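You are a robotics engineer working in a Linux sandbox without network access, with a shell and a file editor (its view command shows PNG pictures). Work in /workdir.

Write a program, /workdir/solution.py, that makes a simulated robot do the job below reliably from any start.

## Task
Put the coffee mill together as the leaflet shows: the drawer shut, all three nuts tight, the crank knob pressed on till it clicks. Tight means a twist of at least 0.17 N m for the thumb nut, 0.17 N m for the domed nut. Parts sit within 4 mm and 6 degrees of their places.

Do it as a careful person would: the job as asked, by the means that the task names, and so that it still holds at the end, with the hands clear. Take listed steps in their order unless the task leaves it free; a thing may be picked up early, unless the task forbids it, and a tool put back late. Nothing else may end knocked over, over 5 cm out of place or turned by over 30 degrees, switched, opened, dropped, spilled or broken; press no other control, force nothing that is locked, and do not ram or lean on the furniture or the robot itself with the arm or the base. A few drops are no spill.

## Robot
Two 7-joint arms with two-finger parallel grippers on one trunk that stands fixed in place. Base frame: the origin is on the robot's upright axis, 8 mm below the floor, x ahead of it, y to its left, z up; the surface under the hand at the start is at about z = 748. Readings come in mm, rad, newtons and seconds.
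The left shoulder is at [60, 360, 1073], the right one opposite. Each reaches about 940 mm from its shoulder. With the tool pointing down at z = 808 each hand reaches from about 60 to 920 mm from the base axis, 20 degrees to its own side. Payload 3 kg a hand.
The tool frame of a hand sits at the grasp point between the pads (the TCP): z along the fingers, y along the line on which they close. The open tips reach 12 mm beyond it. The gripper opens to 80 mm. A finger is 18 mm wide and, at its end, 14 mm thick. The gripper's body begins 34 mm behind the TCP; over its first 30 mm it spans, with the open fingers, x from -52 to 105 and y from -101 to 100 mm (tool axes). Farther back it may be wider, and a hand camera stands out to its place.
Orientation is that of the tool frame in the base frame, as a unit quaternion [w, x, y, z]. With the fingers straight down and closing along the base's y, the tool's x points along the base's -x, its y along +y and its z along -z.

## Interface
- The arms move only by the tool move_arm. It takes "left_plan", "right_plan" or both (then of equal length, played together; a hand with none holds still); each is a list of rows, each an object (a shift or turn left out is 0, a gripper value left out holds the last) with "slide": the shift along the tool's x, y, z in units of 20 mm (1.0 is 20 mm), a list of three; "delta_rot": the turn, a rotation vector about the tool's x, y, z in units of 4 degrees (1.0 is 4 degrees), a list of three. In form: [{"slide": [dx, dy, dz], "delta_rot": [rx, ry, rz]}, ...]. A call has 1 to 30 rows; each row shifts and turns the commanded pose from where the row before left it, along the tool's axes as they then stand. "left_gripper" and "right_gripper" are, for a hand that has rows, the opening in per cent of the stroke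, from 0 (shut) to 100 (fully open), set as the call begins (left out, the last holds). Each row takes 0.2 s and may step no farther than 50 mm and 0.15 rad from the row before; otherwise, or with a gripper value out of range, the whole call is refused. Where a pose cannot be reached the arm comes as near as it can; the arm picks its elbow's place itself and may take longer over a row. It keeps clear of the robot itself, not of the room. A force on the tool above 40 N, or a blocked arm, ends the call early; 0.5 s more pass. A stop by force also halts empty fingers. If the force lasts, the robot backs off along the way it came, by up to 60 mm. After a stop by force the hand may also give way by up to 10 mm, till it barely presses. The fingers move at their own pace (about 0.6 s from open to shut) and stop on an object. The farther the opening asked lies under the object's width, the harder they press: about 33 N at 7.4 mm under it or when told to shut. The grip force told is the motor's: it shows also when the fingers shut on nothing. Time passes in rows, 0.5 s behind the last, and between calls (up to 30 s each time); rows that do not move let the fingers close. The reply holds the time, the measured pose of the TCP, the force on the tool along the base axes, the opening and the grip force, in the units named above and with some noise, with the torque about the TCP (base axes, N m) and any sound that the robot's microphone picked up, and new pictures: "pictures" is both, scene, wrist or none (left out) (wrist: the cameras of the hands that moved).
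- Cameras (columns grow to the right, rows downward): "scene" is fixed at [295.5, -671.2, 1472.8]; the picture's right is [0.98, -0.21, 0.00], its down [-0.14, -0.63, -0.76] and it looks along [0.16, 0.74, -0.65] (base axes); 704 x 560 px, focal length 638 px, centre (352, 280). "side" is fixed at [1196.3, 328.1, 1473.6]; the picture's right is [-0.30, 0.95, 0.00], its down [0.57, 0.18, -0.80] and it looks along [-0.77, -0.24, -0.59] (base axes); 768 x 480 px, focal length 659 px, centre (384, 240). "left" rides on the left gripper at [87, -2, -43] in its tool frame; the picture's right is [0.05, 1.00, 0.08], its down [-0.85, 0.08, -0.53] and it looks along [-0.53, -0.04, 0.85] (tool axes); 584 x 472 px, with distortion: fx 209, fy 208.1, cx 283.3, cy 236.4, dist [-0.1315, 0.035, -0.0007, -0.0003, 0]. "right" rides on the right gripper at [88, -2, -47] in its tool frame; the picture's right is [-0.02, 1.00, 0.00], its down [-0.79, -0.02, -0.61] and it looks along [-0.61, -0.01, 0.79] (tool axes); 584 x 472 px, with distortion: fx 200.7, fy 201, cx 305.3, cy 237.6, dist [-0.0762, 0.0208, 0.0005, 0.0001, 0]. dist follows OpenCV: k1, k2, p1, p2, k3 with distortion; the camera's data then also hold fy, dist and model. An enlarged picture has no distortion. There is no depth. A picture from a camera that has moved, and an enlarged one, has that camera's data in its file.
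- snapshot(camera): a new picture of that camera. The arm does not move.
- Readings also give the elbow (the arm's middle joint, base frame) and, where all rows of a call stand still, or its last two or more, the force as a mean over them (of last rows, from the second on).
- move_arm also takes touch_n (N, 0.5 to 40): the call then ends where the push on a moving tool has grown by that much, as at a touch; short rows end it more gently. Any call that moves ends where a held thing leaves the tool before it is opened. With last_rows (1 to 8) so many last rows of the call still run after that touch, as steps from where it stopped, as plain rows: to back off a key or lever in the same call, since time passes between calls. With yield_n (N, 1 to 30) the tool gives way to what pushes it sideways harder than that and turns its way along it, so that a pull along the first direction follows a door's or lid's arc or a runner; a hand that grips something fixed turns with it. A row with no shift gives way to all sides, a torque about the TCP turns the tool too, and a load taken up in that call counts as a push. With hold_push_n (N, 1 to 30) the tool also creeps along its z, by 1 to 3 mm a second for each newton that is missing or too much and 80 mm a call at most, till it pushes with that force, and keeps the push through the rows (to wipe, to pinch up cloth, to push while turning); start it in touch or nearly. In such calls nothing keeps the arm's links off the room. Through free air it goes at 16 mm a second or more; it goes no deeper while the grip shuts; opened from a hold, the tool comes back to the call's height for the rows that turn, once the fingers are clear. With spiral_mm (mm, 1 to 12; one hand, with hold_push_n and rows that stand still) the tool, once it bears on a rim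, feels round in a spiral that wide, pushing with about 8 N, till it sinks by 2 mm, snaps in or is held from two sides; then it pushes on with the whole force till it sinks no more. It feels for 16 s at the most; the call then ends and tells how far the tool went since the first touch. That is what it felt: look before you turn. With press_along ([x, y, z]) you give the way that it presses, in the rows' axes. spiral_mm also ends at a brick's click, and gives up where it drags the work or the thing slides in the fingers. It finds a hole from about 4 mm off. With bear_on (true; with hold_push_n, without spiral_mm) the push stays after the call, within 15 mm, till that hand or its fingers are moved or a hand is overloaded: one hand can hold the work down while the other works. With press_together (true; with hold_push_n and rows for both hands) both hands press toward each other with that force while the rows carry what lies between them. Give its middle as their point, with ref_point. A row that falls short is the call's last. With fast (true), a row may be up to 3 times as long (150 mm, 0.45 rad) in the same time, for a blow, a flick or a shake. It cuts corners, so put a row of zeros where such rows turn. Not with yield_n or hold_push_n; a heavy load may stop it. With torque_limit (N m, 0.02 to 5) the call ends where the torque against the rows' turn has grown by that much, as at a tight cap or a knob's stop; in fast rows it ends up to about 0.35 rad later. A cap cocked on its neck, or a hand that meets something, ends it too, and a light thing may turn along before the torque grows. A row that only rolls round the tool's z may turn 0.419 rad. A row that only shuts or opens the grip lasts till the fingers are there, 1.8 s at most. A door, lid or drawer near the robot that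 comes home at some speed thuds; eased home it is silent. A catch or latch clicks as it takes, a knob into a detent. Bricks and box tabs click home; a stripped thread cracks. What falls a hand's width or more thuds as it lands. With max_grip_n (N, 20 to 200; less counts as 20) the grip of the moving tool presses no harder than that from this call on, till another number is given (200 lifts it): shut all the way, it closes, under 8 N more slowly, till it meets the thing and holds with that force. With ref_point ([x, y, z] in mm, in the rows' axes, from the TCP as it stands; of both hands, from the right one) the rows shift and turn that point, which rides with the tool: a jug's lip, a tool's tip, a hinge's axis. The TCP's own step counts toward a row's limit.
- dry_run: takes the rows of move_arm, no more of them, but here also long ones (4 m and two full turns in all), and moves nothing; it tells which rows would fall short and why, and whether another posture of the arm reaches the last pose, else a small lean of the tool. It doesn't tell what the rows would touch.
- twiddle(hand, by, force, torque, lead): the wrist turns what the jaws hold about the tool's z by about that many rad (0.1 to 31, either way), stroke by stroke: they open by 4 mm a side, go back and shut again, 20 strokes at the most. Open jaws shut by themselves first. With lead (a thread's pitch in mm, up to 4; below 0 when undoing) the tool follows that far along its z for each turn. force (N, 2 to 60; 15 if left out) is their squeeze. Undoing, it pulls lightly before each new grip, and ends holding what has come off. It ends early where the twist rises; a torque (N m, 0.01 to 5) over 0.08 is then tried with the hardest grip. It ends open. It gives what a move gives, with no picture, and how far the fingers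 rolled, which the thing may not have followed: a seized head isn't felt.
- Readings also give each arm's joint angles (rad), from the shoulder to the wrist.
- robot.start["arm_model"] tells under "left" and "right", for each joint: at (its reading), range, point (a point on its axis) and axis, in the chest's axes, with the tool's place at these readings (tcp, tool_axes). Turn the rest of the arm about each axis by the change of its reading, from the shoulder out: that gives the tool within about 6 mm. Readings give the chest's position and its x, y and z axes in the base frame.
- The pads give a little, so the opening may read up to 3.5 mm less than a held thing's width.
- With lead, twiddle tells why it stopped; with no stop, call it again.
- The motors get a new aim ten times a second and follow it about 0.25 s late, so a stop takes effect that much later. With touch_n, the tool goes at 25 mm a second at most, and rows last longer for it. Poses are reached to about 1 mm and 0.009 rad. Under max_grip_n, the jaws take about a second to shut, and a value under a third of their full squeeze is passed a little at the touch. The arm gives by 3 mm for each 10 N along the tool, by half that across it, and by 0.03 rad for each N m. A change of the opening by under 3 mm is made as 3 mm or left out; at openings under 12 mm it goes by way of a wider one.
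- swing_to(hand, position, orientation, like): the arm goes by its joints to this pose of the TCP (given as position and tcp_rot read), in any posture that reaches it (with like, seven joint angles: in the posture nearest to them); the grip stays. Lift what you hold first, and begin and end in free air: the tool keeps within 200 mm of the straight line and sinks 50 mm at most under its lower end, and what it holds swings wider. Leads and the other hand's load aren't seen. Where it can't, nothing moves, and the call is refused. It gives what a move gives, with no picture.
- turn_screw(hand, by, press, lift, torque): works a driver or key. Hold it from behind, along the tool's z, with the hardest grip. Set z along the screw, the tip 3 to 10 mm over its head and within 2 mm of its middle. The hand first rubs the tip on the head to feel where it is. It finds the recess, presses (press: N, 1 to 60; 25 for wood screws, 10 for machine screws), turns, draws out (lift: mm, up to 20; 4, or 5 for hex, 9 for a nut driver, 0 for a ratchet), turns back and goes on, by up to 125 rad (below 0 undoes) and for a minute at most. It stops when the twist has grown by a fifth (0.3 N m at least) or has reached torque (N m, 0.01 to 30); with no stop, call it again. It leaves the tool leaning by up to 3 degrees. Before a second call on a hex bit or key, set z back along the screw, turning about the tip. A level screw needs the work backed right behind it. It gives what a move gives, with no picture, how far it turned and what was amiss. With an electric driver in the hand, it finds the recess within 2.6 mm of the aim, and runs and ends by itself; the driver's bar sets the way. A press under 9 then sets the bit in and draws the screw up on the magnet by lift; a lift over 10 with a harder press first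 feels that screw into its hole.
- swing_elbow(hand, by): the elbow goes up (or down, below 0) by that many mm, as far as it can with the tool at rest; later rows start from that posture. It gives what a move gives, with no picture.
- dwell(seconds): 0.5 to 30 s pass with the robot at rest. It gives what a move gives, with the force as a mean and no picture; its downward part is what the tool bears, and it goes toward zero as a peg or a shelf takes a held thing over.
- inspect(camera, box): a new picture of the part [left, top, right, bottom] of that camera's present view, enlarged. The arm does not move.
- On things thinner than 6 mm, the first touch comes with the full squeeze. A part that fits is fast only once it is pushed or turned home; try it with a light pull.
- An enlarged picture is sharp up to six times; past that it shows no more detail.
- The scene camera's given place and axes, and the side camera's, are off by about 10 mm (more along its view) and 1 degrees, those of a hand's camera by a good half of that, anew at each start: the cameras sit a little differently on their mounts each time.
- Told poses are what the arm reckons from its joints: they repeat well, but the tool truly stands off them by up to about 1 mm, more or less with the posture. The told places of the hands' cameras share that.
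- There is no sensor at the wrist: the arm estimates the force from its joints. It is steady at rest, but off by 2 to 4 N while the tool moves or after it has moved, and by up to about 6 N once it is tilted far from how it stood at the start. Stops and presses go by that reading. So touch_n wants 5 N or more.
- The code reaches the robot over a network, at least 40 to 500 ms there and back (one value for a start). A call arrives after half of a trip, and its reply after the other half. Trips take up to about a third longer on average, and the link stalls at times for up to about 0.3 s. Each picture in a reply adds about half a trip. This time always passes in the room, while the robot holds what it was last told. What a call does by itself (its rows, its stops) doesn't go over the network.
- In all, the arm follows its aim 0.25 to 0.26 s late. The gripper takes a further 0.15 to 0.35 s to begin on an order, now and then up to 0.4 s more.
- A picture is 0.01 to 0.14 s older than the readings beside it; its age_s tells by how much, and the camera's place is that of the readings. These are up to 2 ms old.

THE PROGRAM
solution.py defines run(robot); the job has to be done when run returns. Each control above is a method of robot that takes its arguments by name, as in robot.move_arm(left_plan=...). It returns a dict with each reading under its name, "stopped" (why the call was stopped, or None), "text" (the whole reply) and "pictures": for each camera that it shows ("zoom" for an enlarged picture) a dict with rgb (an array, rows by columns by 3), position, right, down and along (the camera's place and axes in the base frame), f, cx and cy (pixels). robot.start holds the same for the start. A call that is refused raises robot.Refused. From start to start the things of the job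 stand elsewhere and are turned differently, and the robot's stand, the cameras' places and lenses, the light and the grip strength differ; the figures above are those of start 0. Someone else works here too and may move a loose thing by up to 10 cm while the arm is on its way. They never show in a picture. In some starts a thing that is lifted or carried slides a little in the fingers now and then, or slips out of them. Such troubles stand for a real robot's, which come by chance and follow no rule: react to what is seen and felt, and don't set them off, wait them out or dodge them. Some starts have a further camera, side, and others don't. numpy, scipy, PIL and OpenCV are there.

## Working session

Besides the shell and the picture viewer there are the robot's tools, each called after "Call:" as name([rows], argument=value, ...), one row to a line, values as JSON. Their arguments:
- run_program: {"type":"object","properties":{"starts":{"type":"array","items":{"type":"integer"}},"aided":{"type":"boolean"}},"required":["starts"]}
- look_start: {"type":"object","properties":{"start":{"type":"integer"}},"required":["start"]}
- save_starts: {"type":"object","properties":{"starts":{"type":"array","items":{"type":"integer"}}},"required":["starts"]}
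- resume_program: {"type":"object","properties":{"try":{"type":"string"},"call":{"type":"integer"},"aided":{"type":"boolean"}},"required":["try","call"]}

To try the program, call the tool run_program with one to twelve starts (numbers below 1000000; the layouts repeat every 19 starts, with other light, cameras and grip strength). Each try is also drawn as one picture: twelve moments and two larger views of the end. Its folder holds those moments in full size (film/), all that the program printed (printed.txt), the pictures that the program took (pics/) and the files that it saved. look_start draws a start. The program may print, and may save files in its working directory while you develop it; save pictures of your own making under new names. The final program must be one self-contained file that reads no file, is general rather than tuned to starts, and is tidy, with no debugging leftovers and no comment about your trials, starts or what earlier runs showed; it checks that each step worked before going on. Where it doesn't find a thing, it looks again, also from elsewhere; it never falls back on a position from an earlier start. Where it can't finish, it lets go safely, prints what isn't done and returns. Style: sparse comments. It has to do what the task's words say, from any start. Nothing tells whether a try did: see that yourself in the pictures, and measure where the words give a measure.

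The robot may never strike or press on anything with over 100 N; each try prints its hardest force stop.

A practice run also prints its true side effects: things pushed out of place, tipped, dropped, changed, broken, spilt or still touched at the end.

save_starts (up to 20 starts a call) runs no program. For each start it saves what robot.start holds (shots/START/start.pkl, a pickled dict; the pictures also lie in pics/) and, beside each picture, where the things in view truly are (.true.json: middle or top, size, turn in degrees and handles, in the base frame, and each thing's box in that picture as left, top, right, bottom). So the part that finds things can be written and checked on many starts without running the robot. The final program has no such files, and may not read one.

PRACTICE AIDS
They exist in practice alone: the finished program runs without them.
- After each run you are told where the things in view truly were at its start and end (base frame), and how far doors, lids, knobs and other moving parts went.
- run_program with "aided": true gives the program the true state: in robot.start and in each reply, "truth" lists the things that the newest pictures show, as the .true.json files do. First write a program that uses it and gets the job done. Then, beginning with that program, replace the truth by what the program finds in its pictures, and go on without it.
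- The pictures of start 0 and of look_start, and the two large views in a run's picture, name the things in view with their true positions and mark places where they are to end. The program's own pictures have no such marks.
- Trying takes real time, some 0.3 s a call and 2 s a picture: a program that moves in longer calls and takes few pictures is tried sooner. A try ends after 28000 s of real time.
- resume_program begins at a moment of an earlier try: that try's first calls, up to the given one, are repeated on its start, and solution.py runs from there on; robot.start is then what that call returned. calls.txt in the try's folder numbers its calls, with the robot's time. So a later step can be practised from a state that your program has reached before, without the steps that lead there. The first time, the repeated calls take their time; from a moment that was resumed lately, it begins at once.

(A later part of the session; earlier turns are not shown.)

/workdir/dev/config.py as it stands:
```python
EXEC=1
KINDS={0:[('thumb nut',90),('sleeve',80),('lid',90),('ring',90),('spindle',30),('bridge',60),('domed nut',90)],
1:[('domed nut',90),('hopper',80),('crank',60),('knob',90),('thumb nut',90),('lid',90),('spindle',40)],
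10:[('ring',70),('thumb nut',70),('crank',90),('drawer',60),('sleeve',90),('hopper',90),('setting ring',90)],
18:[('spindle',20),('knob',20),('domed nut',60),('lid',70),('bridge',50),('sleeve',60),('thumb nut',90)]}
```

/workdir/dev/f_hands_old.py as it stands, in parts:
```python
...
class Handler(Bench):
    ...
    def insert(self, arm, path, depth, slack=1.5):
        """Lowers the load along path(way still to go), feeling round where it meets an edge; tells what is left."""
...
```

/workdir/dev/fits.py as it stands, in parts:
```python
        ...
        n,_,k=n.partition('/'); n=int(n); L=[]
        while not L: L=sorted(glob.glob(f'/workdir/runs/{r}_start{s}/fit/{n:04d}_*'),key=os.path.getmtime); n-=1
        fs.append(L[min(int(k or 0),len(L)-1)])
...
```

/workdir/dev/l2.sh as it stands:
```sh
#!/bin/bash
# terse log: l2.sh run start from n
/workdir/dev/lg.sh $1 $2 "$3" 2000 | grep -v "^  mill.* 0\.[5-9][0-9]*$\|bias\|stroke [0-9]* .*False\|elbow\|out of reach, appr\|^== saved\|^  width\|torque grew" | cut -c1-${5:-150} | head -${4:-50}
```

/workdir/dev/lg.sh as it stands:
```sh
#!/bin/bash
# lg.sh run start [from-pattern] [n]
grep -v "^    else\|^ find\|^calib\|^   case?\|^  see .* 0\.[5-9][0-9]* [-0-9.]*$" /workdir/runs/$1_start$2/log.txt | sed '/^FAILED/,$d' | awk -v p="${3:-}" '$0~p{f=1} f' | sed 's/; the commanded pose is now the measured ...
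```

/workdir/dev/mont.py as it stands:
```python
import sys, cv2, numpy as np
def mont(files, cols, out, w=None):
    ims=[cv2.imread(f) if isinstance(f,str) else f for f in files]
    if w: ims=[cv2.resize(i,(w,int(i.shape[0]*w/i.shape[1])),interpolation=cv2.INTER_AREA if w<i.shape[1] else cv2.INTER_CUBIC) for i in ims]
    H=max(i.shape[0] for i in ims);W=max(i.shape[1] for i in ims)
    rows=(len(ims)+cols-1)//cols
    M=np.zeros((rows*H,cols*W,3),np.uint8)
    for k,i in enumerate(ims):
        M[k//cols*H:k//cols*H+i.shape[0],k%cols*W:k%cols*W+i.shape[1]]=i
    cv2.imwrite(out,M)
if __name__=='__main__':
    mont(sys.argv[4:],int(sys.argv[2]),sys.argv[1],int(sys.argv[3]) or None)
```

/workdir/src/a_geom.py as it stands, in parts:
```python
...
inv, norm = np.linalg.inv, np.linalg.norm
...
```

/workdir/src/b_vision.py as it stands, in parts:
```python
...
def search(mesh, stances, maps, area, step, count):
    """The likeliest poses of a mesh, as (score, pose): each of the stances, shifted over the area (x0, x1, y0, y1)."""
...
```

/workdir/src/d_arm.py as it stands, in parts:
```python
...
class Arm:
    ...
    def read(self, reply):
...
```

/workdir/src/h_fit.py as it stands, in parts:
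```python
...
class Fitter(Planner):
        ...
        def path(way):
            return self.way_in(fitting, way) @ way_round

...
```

```bash
cd /workdir; rm -f v/a.png; python3 - <<'E'
import sys; sys.path.insert(0,'dev')
from mont import mont
import glob
fs=[sorted(glob.glob(f'runs/032_start{s}/film/*'))[-1] for s in (0,18,1)]
print(fs)
mont(fs,3,'v/a.png',660)
E
cat dev/exp2.py dev/off.py
```

```text
['runs/032_start0/film/11_1389s.png', 'runs/032_start18/film/11_1290s.png', 'runs/032_start1/film/11_1843s.png']

import traceback, json, io
class Counted:
    def __init__(s,r,n=0): s.r=r; s.n=n; s.start=r.start; s.Refused=r.Refused; TR['robot']=s
    def __getattr__(s,k):
        f=getattr(s.r,k)
        def g(**a):
            s.n+=1; return f(**a)
        return g
def save(B,tag=''):
    ix=lambda t: None if t is None else B.things.index(t)
    if isinstance(tag,tuple): tag=(tag[0],ix(tag[1]))
    pickle.dump(dict(things=[(t.kind,None if t.kind in B.meshes else (t.mesh.V,t.mesh.F),t.T,t.seated) for t in B.things],table=B.table,scale=B.scale,ground=B.ground,roomy=B.roomy,
      arms=[dict(drift=a.drift,offset=a.offset,mount=a.mount,hold=a.hold,bias=a.bias,lens=a.lens,bracket=a.bracket,load=ix(a.load),grip=a.load and [g is a.grip for g in B.grips[a.load.kind]].index(True)) for a in B.arms],
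      middle=B.middle,model=B.robot.start['arm_model'],n=B.robot.n,tag=tag),open(f'state_{B.robot.n}.pkl','wb'))
    print('== saved',B.robot.n,tag,now())
def load(cls,robot,path):
    S=pickle.load(open(path,'rb')); robot.start['arm_model']=S['model']; robot.n=S['n']
    robot.start['pictures']={k:a['lens'] for k,a in zip(('left','right'),S['arms'])}
    B=cls(robot); B.table=S['table']; B.set_scale(S['scale']); B.ground=S['ground']; B.roomy=S.get('roomy',True); B.middle=S['middle']
    for k,m,T,se in S['things']:
        t=Thing(k,B.meshes[k] if m is None else Mesh(*m),T); t.seated=se; B.things.append(t)
    B.case=B.part('case')
    for a,d in zip(B.arms,S['arms']):
        a.__dict__.update(d); a.aim=a.T
        if a.load is not None: a.load=B.things[a.load]; a.grip=B.grips[a.load.kind][a.grip]
    return B,S['tag']
NAME={'case':'mill case','drawer':'grounds drawer','ring':'burr ring','spindle':'burr spindle','hopper':'bean hopper','bridge':'bridge bar','lid':'half lid','sleeve':'spacer sleeve','crank':'crank arm','knob':'crank knob'}
def true(k,B=None,thing=None):
    L=[t for t in TR.get('last') or [] if t['name']==NAME.get(k,k)]
    if not L: return ''
    if thing is None: return f"T:{k[:3]} yaw {L[0]['yaw']:.0f}"
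    t=min(L,key=lambda t:norm(t['centre']-thing.middle)); return f"T: d{t['centre']-thing.middle} yaw {wrap(t['yaw']-yaw_of(B.case.T)):.0f} tilt {t['tilt']}"
def on_trouble(B,e):
    tb=traceback.extract_tb(e.__traceback__); print('!! TROUBLE',now(),'>'.join(f.name for f in tb[1:]))
    TR['troubles']=TR.get('troubles',0)+1
    if TR['troubles']>=TR.get('most',6): raise SystemError('too many troubles')
def run(robot):
    global print
    import builtins; LOG=open('log.txt','w'); print=lambda *a: builtins.print(*a,file=LOG,flush=True)
    robot=Counted(robot); C={}; exec(open('/workdir/dev/config.py').read(),C); TR['most']=C.get('MOST',6); TR['draw']=C.get('DRAW',True)
    try:
        if robot.start['t']>0: B,tag=load(Job,robot,'/workdir/runs/'+C['RES']+'.pkl')
        else:
            B=Job(robot); TR['draw']=False; B.insist(B.survey); tag='survey'; save(B,tag); TR['draw']=C.get('DRAW',True)
        if tag=='survey' and C.get('EXEC'): tag=(14,None)
        if tag=='survey': B.insist(B.make_room); tag=(14,None); save(B,tag)
        undone=LEAFLET[14-tag[0]:C.get('UPTO',14)]
        if tag[1] is not None:
            real=B.mount
            def once(f): B.mount=real; return B.things[tag[1]]
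            B.mount=once
        if C.get('EXEC'): exec(open('/workdir/dev/steps.py').read(),{**globals(),**locals()})
        else: B.assemble(undone); B.withdraw(); print('DONE',now())
    except (Exception) as e: print('FAILED',now(),traceback.format_exc()[-900:])
import glob,pickle,sys
for f in sorted(glob.glob('/workdir/src/*.py'))+['/workdir/dev/trace.py','/workdir/dev/exp2.py']: exec(compile(open(f).read(),f,'exec'))
TR['draw']=False
sys.path.insert(0,'/workdir/dev')
from mont import mont
class Fake:
    Refused=KeyError
    def __init__(s,n): s.start=pickle.load(open(f'/workdir/shots/{n}/start.pkl','rb'))
import json
def pic(f):
    d=json.load(open(f.rsplit('.',1)[0]+'.json')); d['rgb']=cv2.imread(f.rsplit('.',1)[0]+'.png')[...,::-1].copy(); return d
M0=pickle.load(open('/workdir/dev/case0.pkl','rb'))[2]
def shapefit(build,par,T,views,reaches,free=None,pprior=(1,1,.01,.01,.01,1),sprior=1.5,vprior=.1,others=()):
    names=[n for n in par if free is None or n in free]; ns=len(names); nv=len(views)
    x=np.zeros(6+ns+3*nv); prior=np.r_[pprior,[sprior]*ns,[vprior]*3*nv]; T0=[v.T for v in views]
    def state(x):
        p=dict(par)
        for n,d in zip(names,x[6:]): p[n]=par[n]+d
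        for i,v in enumerate(views): v.T=pose(x[6+ns+3*i:9+ns+3*i])@T0[i]
        return p,nudge(T,x[:6])
    for reach in reaches:
        p,Tn=state(x); ms=[Match(build(**p),Tn,v,[*others,*v.blockers],reach) for v in views]
        def place(x):
            p,Tn=state(x); V=build(**p).V
            return [a.across(a.view.project(apply(Tn,V[a.source[0][:,0]]*(1-a.source[1])+V[a.source[0][:,1]]*a.source[1]))) for a in ms]
        x=settle(ms,place,x,prior,[reach/2,reach/3.5])
    q=[round(float(a.pull(b,1.2)[1].mean()),2) for a,b in zip(ms,place(x))]
    p,Tn=state(x); print({k:round(float(v),2) for k,v in p.items()},ps(Tn),q)
    return p,Tn
def show(views,solids,cols=3,w=520,others=()): mont([np.ascontiguousarray(draw(v,solids,others)[::-1,::-1]) for v in views],cols,'/workdir/v/a.png',w)
def survey(s):
    d=sorted(glob.glob(f'/workdir/runs/*_start{s}/survey.pkl'))[-1]; LOG,TRU,start=pickle.load(open(d,'rb'))
    fs=sorted(glob.glob(d.replace('survey.pkl','pics/*zoom.png'))); assert len(fs)==len(LOG)
    class R: pass
    r=R(); r.start=start
    T={(t['name'],tuple(t['centre'])):t for l in TRU.values() for t in l}
    return r,[(*l,pic(f)) for l,f in zip(LOG,fs)],list(T.values())
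ALL=[*range(19),25]

KIND={'mill case':'case','grounds drawer':'drawer','burr ring':'ring','burr spindle':'spindle','bean hopper':'hopper','bridge bar':'bridge','half lid':'lid','spacer sleeve':'sleeve','crank arm':'crank','crank knob':'knob','parts rest':'rest','spindle holder':'holder'}
def truths(s,TRU):
    import layouts
    out=[]
    for t in TRU+sum((layouts.things(k) for k in (s,s%19,s%19+19)),[]):
        k='leaflet' if 'leaf' in t['name'] else KIND.get(t['name'],t['name'])
        if not any(o['kind']==k and norm(np.subtract(o['centre'],t['centre'])[:2])<12 for o in out): out.append({**t,'kind':k})
    return out
def staged(s,cls=None,cal=True):
    r,L,TRU=survey(s); B=(cls or Survey)(r); AR={a.side:a for a in B.arms}
    if cal:
        T,sc,E=pickle.load(open(f'/workdir/dev/cal_{s}.pkl','rb')); B.set_scale(sc); B.case=Thing('case',B.meshes['case'],T); B.things=[B.case]; B.table=T[2,3]
        for a,e in zip(B.arms,E): a.drift,a.offset,a.mount=e
    V=[(l[0],AR[l[1]],AR[l[1]].view(l[4],l[2],l[3])) for l in L]; S=[v for v in V if v[0]=='scan']
    return B,V,[(S[k][1],[v[2] for v in S[k:k+6]]) for k in range(0,len(S),6)],truths(s,TRU)
def world(s,cls):
    r=Fake(s); B=cls(r)
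    T,sc,E=pickle.load(open(f'/workdir/dev/cal_{s}.pkl','rb')); B.set_scale(sc); B.table=T[2,3]
    B.things=[Thing(k,B.meshes[k] if m is None else Mesh(*m),T) for k,m,T in pickle.load(open(f'/workdir/dev/world_{s}.pkl','rb'))]; B.case=B.things[0]
    return B
def topview(B,title='',k=.36,extra=()):
    im=np.full((int(780*k),int(1250*k),3),255,np.uint8); px=lambda P:np.c_[(730-P[:,1])*k,(1000-P[:,0])*k].astype(np.int32)
    for a in B.arms:
        for r in (400,700): cv2.circle(im,tuple(px(a.shoulder[None])[0].tolist()),int(r*k),(230,230,230))
    for t in B.things:
        cv2.polylines(im,[cv2.convexHull(px(apply(t.T,t.mesh.V)))],True,(0,0,0)); cv2.putText(im,t.kind[:2],tuple((px(t.middle[None])[0]+[-7,3]).tolist()),0,.35,(255,0,0))
    cv2.polylines(im,[px(apply(B.case.T,oblong(-48,48,-195,-66,0)))],True,(0,0,255))
    for P,c in extra: cv2.polylines(im,[px(P)],True,c)
    cv2.putText(im,title,(5,16),0,.5,(0,0,200),1); cv2.rectangle(im,(0,0),im.shape[1::-1],0)
    return im
def state(path,cls=None):
    s=int(path.split('start')[1].split('/')[0]); r=Fake(s%19); B,tag=load(cls or Job,Counted(r),'/workdir/runs/'+path+'.pkl'); B.dir='/workdir/runs/'+path.split('/')[0]
    calls=[int(l.split()[0]) for l in open(B.dir+'/calls.txt') if 'inspect' in l]; B.pics=dict(zip(calls,sorted(glob.glob(B.dir+'/pics/*zoom.png'))))
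    return B
def viewat(B,n,side,width):
    a=B.arms[side=='right']; p=pic(B.pics[n]); return a.view(p,camera_pose(p)@inv(a.bracket),width)
```

View /workdir/v/a.png

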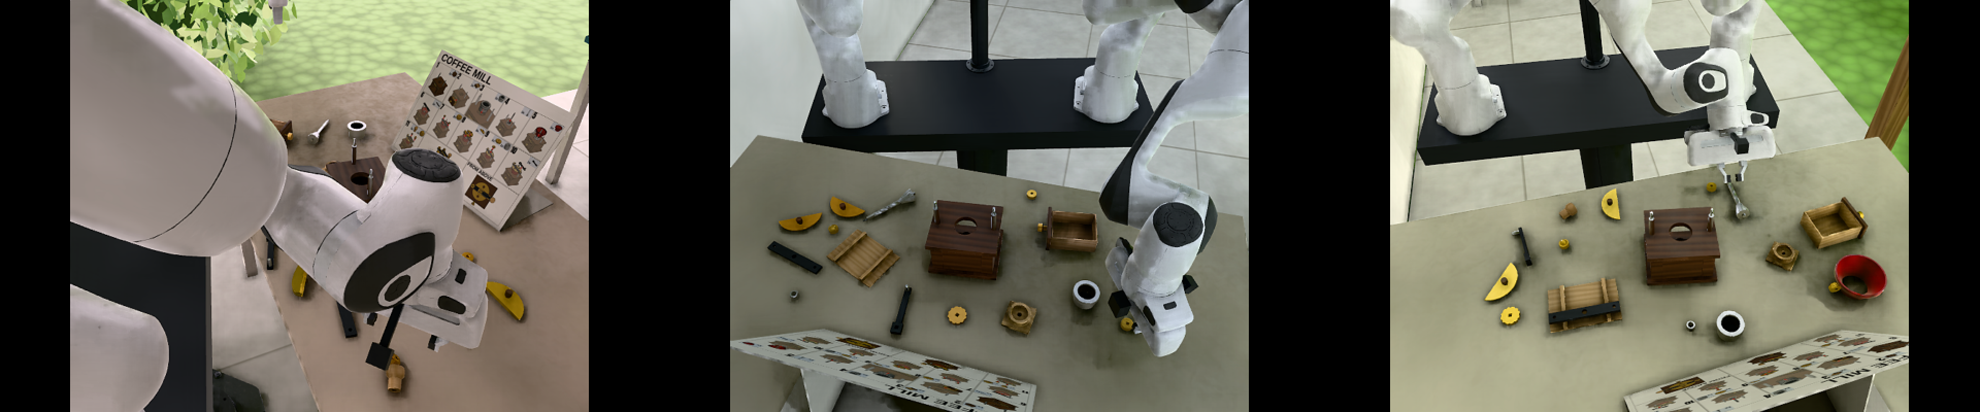

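```bash
cd /workdir; sed -n 236,246p runs/032_start0/log.txt | cut -c1-200; sed -n 56,68p runs/032_start18/log.txt | cut -c1-200; awk '$1>=140 && $1<=165' runs/032_start18/calls.txt | cut -c1-60 | grep -n inspect | head -12;  awk '$1>=535 && $1<=560' runs/032_start0/calls.txt | cut -c1-60 | grep inspect | head -12; awk '$1>=845 && $1<=870' runs/032_start1/calls.txt | cut -c1-60 | grep inspect | head -12
```

```text
  see domed nut [ 664.93 -218.12  749.25] yaw 104.9 tilt 0.0 0.61 -0.28
  see domed nut [ 665.11 -218.63  749.23] yaw 104.2 tilt 0.0 0.52 -0.28
  width 19.7 20.9 33.3 z -1.5
  bias [-0.3   0.05  0.16] yaw 0.5 tilt 1.2
   > 833.2 right stopped in row 8 (right hand): the held thing left the tool; the commanded pose is now the measured one
the right arm stopped: stopped in row 8 (right hand): the held thing left the tool; the commanded pose is now the measured one
 find domed nut [([593.0, -190.0], 0.48), ([590.0, -186.0], 0.38)]
  see domed nut [ 593.26 -189.85  749.41] yaw -0.9 tilt 0.0 0.61 -0.32
take domed nut right 6.6 lean 36 open 14 t=848 n=517
  see domed nut [ 593.35 -189.53  749.4 ] yaw -15.3 tilt 0.0 0.58 -0.27
  see domed nut [ 593.43 -189.26  749.38] yaw -18.6 tilt 0.0 0.51 -0.26
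take knob left 3.9 lean 0 open 7 t=224 n=129
  see knob [ 313.12 -131.44  753.86] yaw 166.0 tilt 78.9 0.63 0.0
  see knob [ 313.01 -131.37  753.87] yaw 165.7 tilt 78.9 0.6 0.0
  width 28.6 28.8 24.7 z 0.0
  bias [-0.02 -0.04 -0.78] yaw 0.0 tilt 0.5
   > 255.2 left heard: thud
thrown
 find knob []
   > 275.5 left left hand out of reach, approached as far as the arm can: row 1
  elbow left -165 -16 [ 0.07 -0.77 -0.06  2.57 -0.04  1.34  0.04] (np.float64(0.382343670082728), np.float64(0.11459152082900122))
 find knob []
 find knob [([551.0, -343.0], 0.32)]
  see knob [ 551.74 -339.86  753.92] yaw 62.4 tilt 78.9 0.23 0.0
1:140 245.4 s inspect
10:149 266.0 s inspect
11:150 266.3 s inspect
12:151 266.7 s inspect
13:152 267.0 s inspect
14:153 267.4 s inspect
15:154 267.7 s inspect
19:158 277.7 s inspect
20:159 278.1 s inspect
21:160 278.4 s inspect
22:161 278.7 s inspect
23:162 279.0 s inspect
537 886.8 s inspect
538 887.2 s inspect
539 887.6 s inspect
540 887.9 s inspect
541 888.3 s inspect
542 888.7 s inspect
544 892.8 s inspect
546 894.7 s inspect
549 899.3 s inspect
550 899.6 s inspect
551 900.0 s inspect
552 900.4 s inspect
847 1241.1 s inspect
848 1241.2 s inspect
849 1241.4 s inspect
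850 1241.5 s inspect
851 1241.6 s inspect
852 1241.7 s inspect
854 1247.8 s inspect
856 1250.5 s inspect
859 1256.4 s inspect
860 1256.5 s inspect
861 1256.6 s inspect
862 1256.8 s inspect
```

```bash
cd /workdir; cat > dev/pp.py <<'E'
import sys,glob,os,cv2
sys.path.insert(0,'/workdir/dev'); from mont import mont
# pp.py cols width run_start:call,call ... raw pictures
if os.path.exists('/workdir/v/a.png'): os.remove('/workdir/v/a.png')
ims=[]
for a in sys.argv[3:]:
    d,ns=a.split(':'); r,s=d.split('_'); D=f'/workdir/runs/{r}_start{s}'
    calls=[int(l.split()[0]) for l in open(D+'/calls.txt') if 'inspect' in l]; pics=dict(zip(calls,sorted(glob.glob(D+'/pics/*zoom.png'),key=lambda f:int(os.path.basename(f).split('_')[0]))))
    for n in ns.split(','):
        n=int(n)
        while n not in pics: n-=1
        im=cv2.imread(pics[n])[::-1,::-1].copy(); cv2.putText(im,f'{d}:{n}',(4,20),0,.7,(0,0,255),2); ims.append(im)
mont(ims,int(sys.argv[1]),'/workdir/v/a.png',int(sys.argv[2]))
E
python3 dev/pp.py 5 380 032_18:149,150,151,152,153,154 032_0:544,546 032_1:854,856
```

```text
(no output)
```

View /workdir/v/a.png

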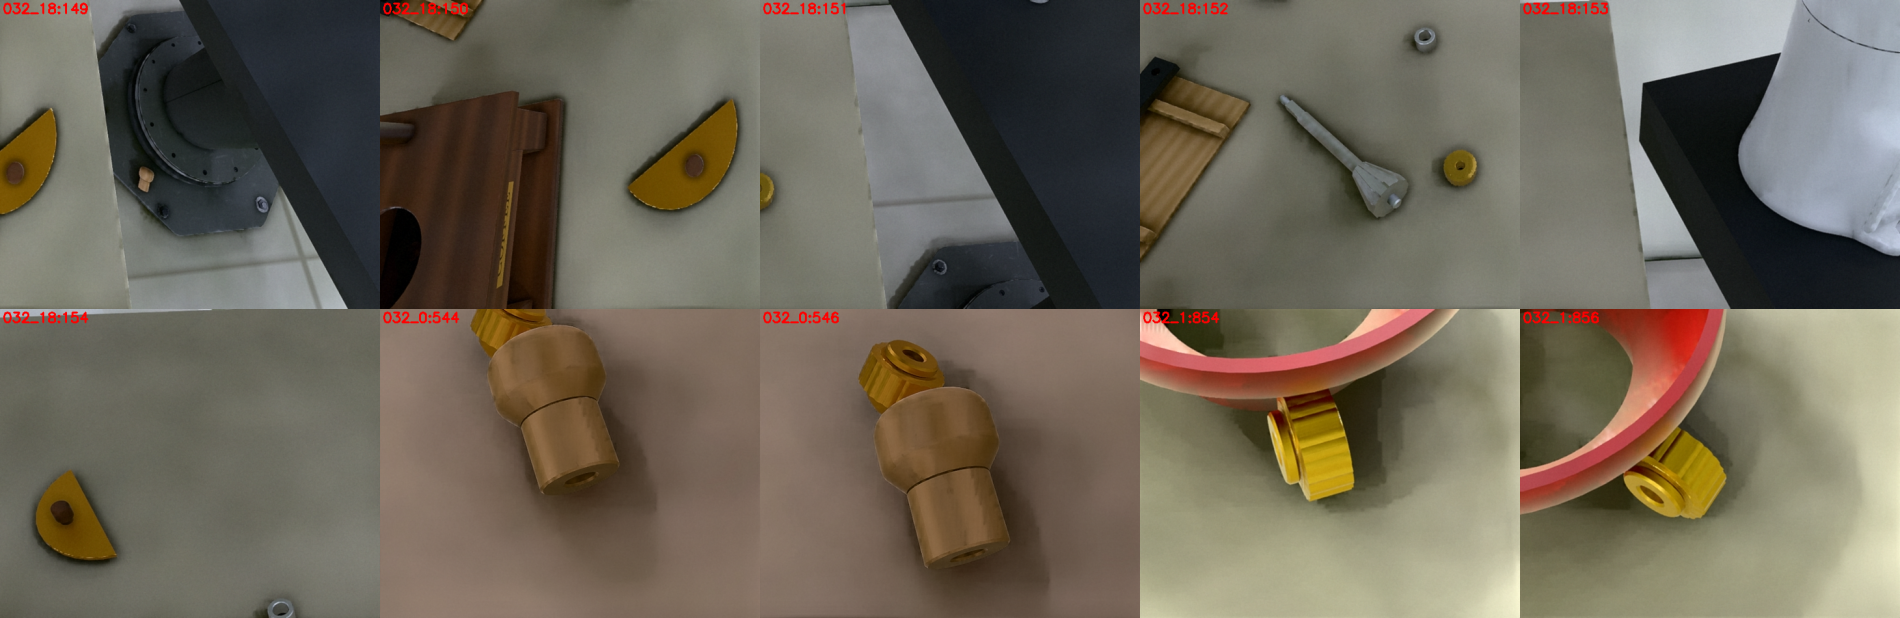

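```bash
cd /workdir; dev/l2.sh 032 1 "####  domed nut" 34 150 | grep -v "see\|inhand"; echo; dev/l2.sh 032 1 "####  crank" 100 150 | grep -v "inhand\|set down" | head -70;  dev/l2.sh 032 0 "####  lid" 9 150 | tail -3
```

```text
####  domed nut t=100 n=69
take domed nut right 5.5 lean 36 open 14 t=100 n=69
the domed nut is not where it was
take domed nut right 5.7 lean 36 open 14 t=122 n=86
  > 141.6 right stopped in row 19 (right hand): the held thing left the tool
the right arm stopped: stopped in row 19 (right hand): the held thing left the tool
take domed nut right 6.0 lean 40 open 14 t=202 n=167
thrown
## lies domed nut [ 604.24 -271.16  753.84] yaw 126.2 tilt 90.0 T: d[ 0.15  0.88 -0.84] yaw 126 tilt 90
carry domed nut to [ 660.  -232.93  745.77] yaw 90.0 tilt 20.0
take domed nut right 5.0 lean 25 open 14 t=235 n=193
  > 264.1 right stopped in row 12 (right hand): the held thing left the tool
the right arm stopped: stopped in row 12 (right hand): the held thing left the tool; trying again
!! TROUBLE t=264 n=205 fetch>carry>travel>fly>go
carry domed nut to [ 570.24 -122.24  751.57] yaw 135.0 tilt 65.0
take domed nut right 4.3 lean 24 open 14 t=276 n=217
  > 295.9 right stopped in row 14 (right hand): the held thing left the tool
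the right arm stopped: stopped in row 14 (right hand): the held thing left the tool; trying again
!! TROUBLE t=296 n=227 fetch>carry>travel>fly>go
carry domed nut to [ 533.86 -122.14  752.7 ] yaw -135.0 tilt 75.0
take domed nut left 4.8 lean 14 open 14 t=309 n=239
  set down [-0.76  0.46 -0.13] yaw 0.0 tilt 0.3
carry domed nut to [ 537.32 -118.68  746.35] yaw -135.0 tilt 25.0

####  crank t=561 n=395
take crank right 10.6 lean 36 open 14 t=561 n=395
  > 588.8 right heard: thud
thrown
## lies crank [479.67 -65.12 743.33] yaw -96.8 tilt 0.0 T: d[-0.94 -2.98  4.72] yaw -1 tilt 8
carry crank to [ 468.  -111.82  743.31] yaw -90.0 tilt 0.0
take crank right 2.6 lean 0 open 14 t=599 n=420
  > 618.7 right stopped in row 3 (right hand): the held thing left the tool
the right arm stopped: stopped in row 3 (right hand): the held thing left the tool; trying again
!! TROUBLE t=619 n=431 fetch>carry>travel>fly>go
carry lid to [ 572.89 -250.17  743.29] yaw -30.0 tilt 0.0
take lid right 1.0 lean 0 open 14 t=626 n=441
carry setting ring to [ 696.  -224.  743.31] yaw 0.0 tilt 0.0
take setting ring right 1.0 lean 0 open 14 t=656 n=458
topple crank right [ 476.  -115.49  753.29] yaw -83.3 tilt 90.0 t=682 n=476
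topple crank left [ 442.24 -125.88  753.29] yaw -61.4 tilt 90.0 t=693 n=486
topple crank right [ 415.14 -147.11  753.9 ] yaw -39.8 tilt 89.0 t=721 n=501
topple crank left [ 396.2  -177.49  753.28] yaw -18.0 tilt 90.0 t=745 n=514
carry knob to [ 465.48 -120.42  753.21] yaw 120.0 tilt 78.9
take knob right 1.0 lean 0 open 14 t=769 n=527
topple crank left [ 390.03 -208.66  753.28] yaw 4.0 tilt 90.0 t=802 n=546
topple crank left [ 395.32 -239.96  753.32] yaw 23.9 tilt 90.0 t=826 n=559
found no way to take the crank; trying again
!! TROUBLE t=850 n=572 fetch
topple crank right [ 411.68 -267.42  753.28] yaw 43.7 tilt 90.0 t=854 n=575
topple crank right [ 441.59 -288.34  753.29] yaw 66.8 tilt 90.0 t=871 n=587
topple crank right [ 476.48 -294.88  753.27] yaw 90.7 tilt 90.0 t=887 n=599
topple crank right [ 510.81 -288.83  753.41] yaw 111.9 tilt 88.7 t=904 n=611
carry lid to [ 584.89 -238.17  743.29] yaw -30.0 tilt 0.0
take lid right 1.0 lean 0 open 14 t=921 n=623
topple crank right [ 539.92 -273.39  753.09] yaw 132.8 tilt 89.2 t=945 n=640
carry lid to [ 596.89 -226.17  743.29] yaw -30.0 tilt 0.0
take lid right 1.0 lean 0 open 14 t=962 n=652
topple crank right [ 561.21 -248.25  753.26] yaw 155.0 tilt 90.0 t=984 n=668
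found no way to take the crank; trying again
!! TROUBLE t=994 n=678 fetch
carry lid to [ 588.  -194.22  743.29] yaw 0.0 tilt 0.0
take lid right 1.0 lean 0 open 14 t=1000 n=680
topple crank right [ 571.34 -218.35  753.28] yaw 174.1 tilt 90.0 t=1024 n=696
carry lid to [ 608.89 -262.17  743.29] yaw -30.0 tilt 0.0
take lid right 1.0 lean 0 open 14 t=1034 n=706
  > 1051.7 right stopped in row 6 (right hand): the held thing left the tool
the right arm stopped: stopped in row 6 (right hand): the held thing left the tool; trying again
!! TROUBLE t=1052 n=716 fetch>uncover>put_aside>carry>take>move>go
carry lid to [ 608.89 -262.17  743.29] yaw -30.0 tilt 0.0
take lid right 1.0 lean 0 open 14 t=1058 n=726
  > 1075.2 right stopped in row 6 (right hand): the held thing left the tool
the right arm stopped: stopped in row 6 (right hand): the held thing left the tool; trying again
!! TROUBLE t=1075 n=736 fetch>uncover>put_aside>carry>take>move>go
carry lid to [ 608.89 -262.17  743.29] yaw -30.0 tilt 0.0
take lid right 1.0 lean 0 open 14 t=1082 n=746
found no way to turn the crank over; trying again
!! TROUBLE t=1110 n=763 fetch>topple
carry lid to [ 608.89 -262.17  743.29] yaw -30.0 tilt 0.0
take lid right 1.0 lean 0 open 14 t=1114 n=766
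found no way to turn the crank over; trying again
!! TROUBLE t=1136 n=781 fetch>topple
## GAVE UP crank t=1136 n=781 Traceback (most recent call last):
  File "<string>", line 25, in <module>
  File "solution.py", line 2172, in insist
  raise Trouble(str(last))
<run_path>.Trouble: found no way to turn the crank over

####  knob t=1140 n=784
take knob right 5.7 lean 37 open 14 t=1140 n=784
thrown
## lies knob [ 479.92 -117.64  753.2 ] yaw 135.9 tilt 78.9 T: d[-0.31  0.44  0.08] yaw -18 tilt 79
take knob right 5.6 lean 37 open 14 t=1170 n=808
## got knob T: d[-1.42  0.67 -1.19] yaw -24 tilt 79 t=1187 n=820
carry knob to [ 465.48 -120.42  753.21] yaw 120.0 tilt 78.9
found no way to take the sleeve; trying again
!! TROUBLE t=552 n=338 fetch>uncover>put_aside>detour
found no way to take the sleeve; trying again
```

```bash
cd /workdir; python3 - <<'E'
import glob,re
import numpy as np
for d in sorted(glob.glob('runs/*')):
    try: L=open(d+'/log.txt').read().split('\n')
    except: 
        try: L=open(d+'/printed.txt').read().split('\n')
        except: continue
    n=0; ev=[]; kind=''; w=''
    for l in L:
        if l.startswith('take '): kind=re.sub(r' (left|right).*lean','',l[5:]).split(' open')[0]
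        if l.startswith('  width'): n+=1; w=l.split()[3]
        if 'left the tool' in l and l.lstrip().startswith('>'): ev.append(f'{n}:DROP {kind} r{re.search(r"row (\d+)",l)[1]}')
        m=re.match(r'  inhand \[(.*?)\] yaw (\S+) tilt (\S+)',l)
        if m:
            v=np.array(m[1].split(),float)
            if np.linalg.norm(v)>1.7 or float(m[3])>4: ev.append(f'{n}:{kind} {v.round(1).tolist()} {m[3]}')
    if n>3: print(d[5:],n,w,'; '.join(ev))
E
```

```text
009_start0 4 32.6 
020_start0 4 33.2 
025_start0 4 33.1 2:setting ring left [ 435.53 -105.07  748.15] yaw -148.2 tilt 0.0 0.62 [ 0.53  0.67  0.35  1.99 -0.42  0.55 -0.37] [-1.7, -2.0, -0.2] 0.3
028_start0 8 33.1 4:DROP drawer 19 r16; 5:drawer 0 [1.1, 1.3, -0.6] 0.2; 6:drawer 15 [0.5, 16.6, -4.3] 23.4; 6:drawer 15 [0.3, -1.9, -3.3] 3.4; 8:drawer 19 [0.4, -16.8, 9.9] 21.2
028_start2 5 22.8 
029_start1 11 26.0 6:DROP bridge 0 r3
029_start10 9 33.6 
029_start8 4 44.3 4:drawer 15 [-0.0, -1.7, -0.8] 2.9; 4:drawer 15 [0.2, 2.8, -2.3] 2.9
030_start1 17 26.4 2:drawer 15 [-0.1, 1.1, -4.7] 3.1; 10:DROP lid 0 r11
030_start10 15 33.6 1:drawer 15 [-0.0, 1.3, -1.2] 1.7
030_start18 13 24.8 5:hopper 33 [-1.2, 0.5, -1.2] 1.5
030_start8 12 44.2 9:DROP thumb nut 0 r5
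032_start0 16 33.3 15:DROP domed nut 36 r8
032_start1 29 25.8 1:DROP domed nut 36 r19; 3:DROP domed nut 25 r12; 4:DROP domed nut 24 r14; 11:DROP crank 0 r3; 18:DROP lid 0 r6; 19:DROP lid 0 r6; 23:knob 37 [-0.2, 1.7, -0.4] 2.9
032_start10 12 33.9 
032_start18 17 24.6 
```

```bash
cd /workdir; grep -B7 "^   >.*left the tool" runs/032_start1/log.txt | cut -c1-130 | grep -v "^--\|^carry\|^take\|TROUBLE\|trying"; python3 dev/pp.py 4 420 032_1:200,428,713,733
```

```text
 find domed nut [([780.0, -265.0], 0.46), ([777.0, -269.0], 0.41), ([782.0, -263.0], 0.39)]
  see domed nut [ 780.25 -263.9   743.28] yaw -0.9 tilt 0.0 0.64 -0.34
  see domed nut [ 780.52 -264.25  743.28] yaw 118.6 tilt 0.0 0.65 -0.33
  see domed nut [ 780.35 -264.33  743.28] yaw 119.1 tilt 0.0 0.63 -0.36
  width 19.3 20.3 26.2 z -0.3
  bias [-0.02  0.03 -0.11] yaw 0.3 tilt 0.4
   > 141.6 right stopped in row 19 (right hand): the held thing left the tool; the commanded pose is now the measured one
## lies domed nut [ 604.24 -271.16  753.84] yaw 126.2 tilt 90.0 T: d[ 0.15  0.88 -0.84] yaw 126 tilt 90
  see domed nut [ 604.84 -271.89  753.83] yaw -57.6 tilt 90.0 0.59 -0.29
  see domed nut [ 604.55 -270.58  753.  ] yaw 48.7 tilt 89.8 0.54 -0.31
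  width 19.9 20.7 25.9 z -0.7
  bias [ 0.18  0.19 -0.04] yaw 0.3 tilt 1.2
   > 264.1 right stopped in row 12 (right hand): the held thing left the tool; the commanded pose is now the measured one
  see domed nut [ 658.57 -202.87  759.16] yaw 103.3 tilt 139.0 0.61 -0.17
  see domed nut [ 658.76 -202.72  759.16] yaw -75.8 tilt 139.0 0.68 -0.19
  see domed nut [ 658.86 -203.11  759.11] yaw -75.5 tilt 139.0 0.57 -0.32
  width 19.7 20.7 25.9 z -0.3
  bias [-0.71 -0.03 -0.34] yaw 0.0 tilt 0.3
   > 295.9 right stopped in row 14 (right hand): the held thing left the tool; the commanded pose is now the measured one
 find crank [([480.0, -65.0], 0.57), ([479.0, -67.0], 0.52), ([470.0, -149.0], 0.49)]
## lies crank [479.67 -65.12 743.33] yaw -96.8 tilt 0.0 T: d[-0.94 -2.98  4.72] yaw -1 tilt 8
  see crank [478.25 -67.79 750.83] yaw -96.4 tilt 6.1 0.67 0.0
  see crank [478.32 -66.12 750.83] yaw -96.4 tilt 6.1 0.59 0.0
  width 12.6 12.7 26.2 z -1.1
   > 618.7 right stopped in row 3 (right hand): the held thing left the tool; the commanded pose is now the measured one
topple crank right [ 571.34 -218.35  753.28] yaw 174.1 tilt 90.0 t=1024 n=696
 find crank [([570.0, -186.0], 0.57), ([572.0, -189.0], 0.47), ([495.0, -211.0], 0.45)]
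  see lid [ 587.69 -193.97  743.29] yaw -0.0 tilt 0.0 0.63 0.0
  see lid [ 587.52 -193.93  743.27] yaw -0.2 tilt 0.0 0.64 0.0
  width 11.8 11.6 26.1 z -0.4
   > 1051.7 right stopped in row 6 (right hand): the held thing left the tool; the commanded pose is now the measured one
 find lid [([587.0, -194.0], 0.72), ([586.0, -196.0], 0.47), ([686.0, -167.0], 0.31)]
  see lid [ 586.56 -193.52  743.31] yaw -4.8 tilt 0.0 0.63 0.0
  see lid [ 586.36 -193.57  743.3 ] yaw -4.8 tilt 0.0 0.63 0.0
  width 11.8 11.6 26.3 z -0.2
   > 1075.2 right stopped in row 6 (right hand): the held thing left the tool; the commanded pose is now the measured one
```

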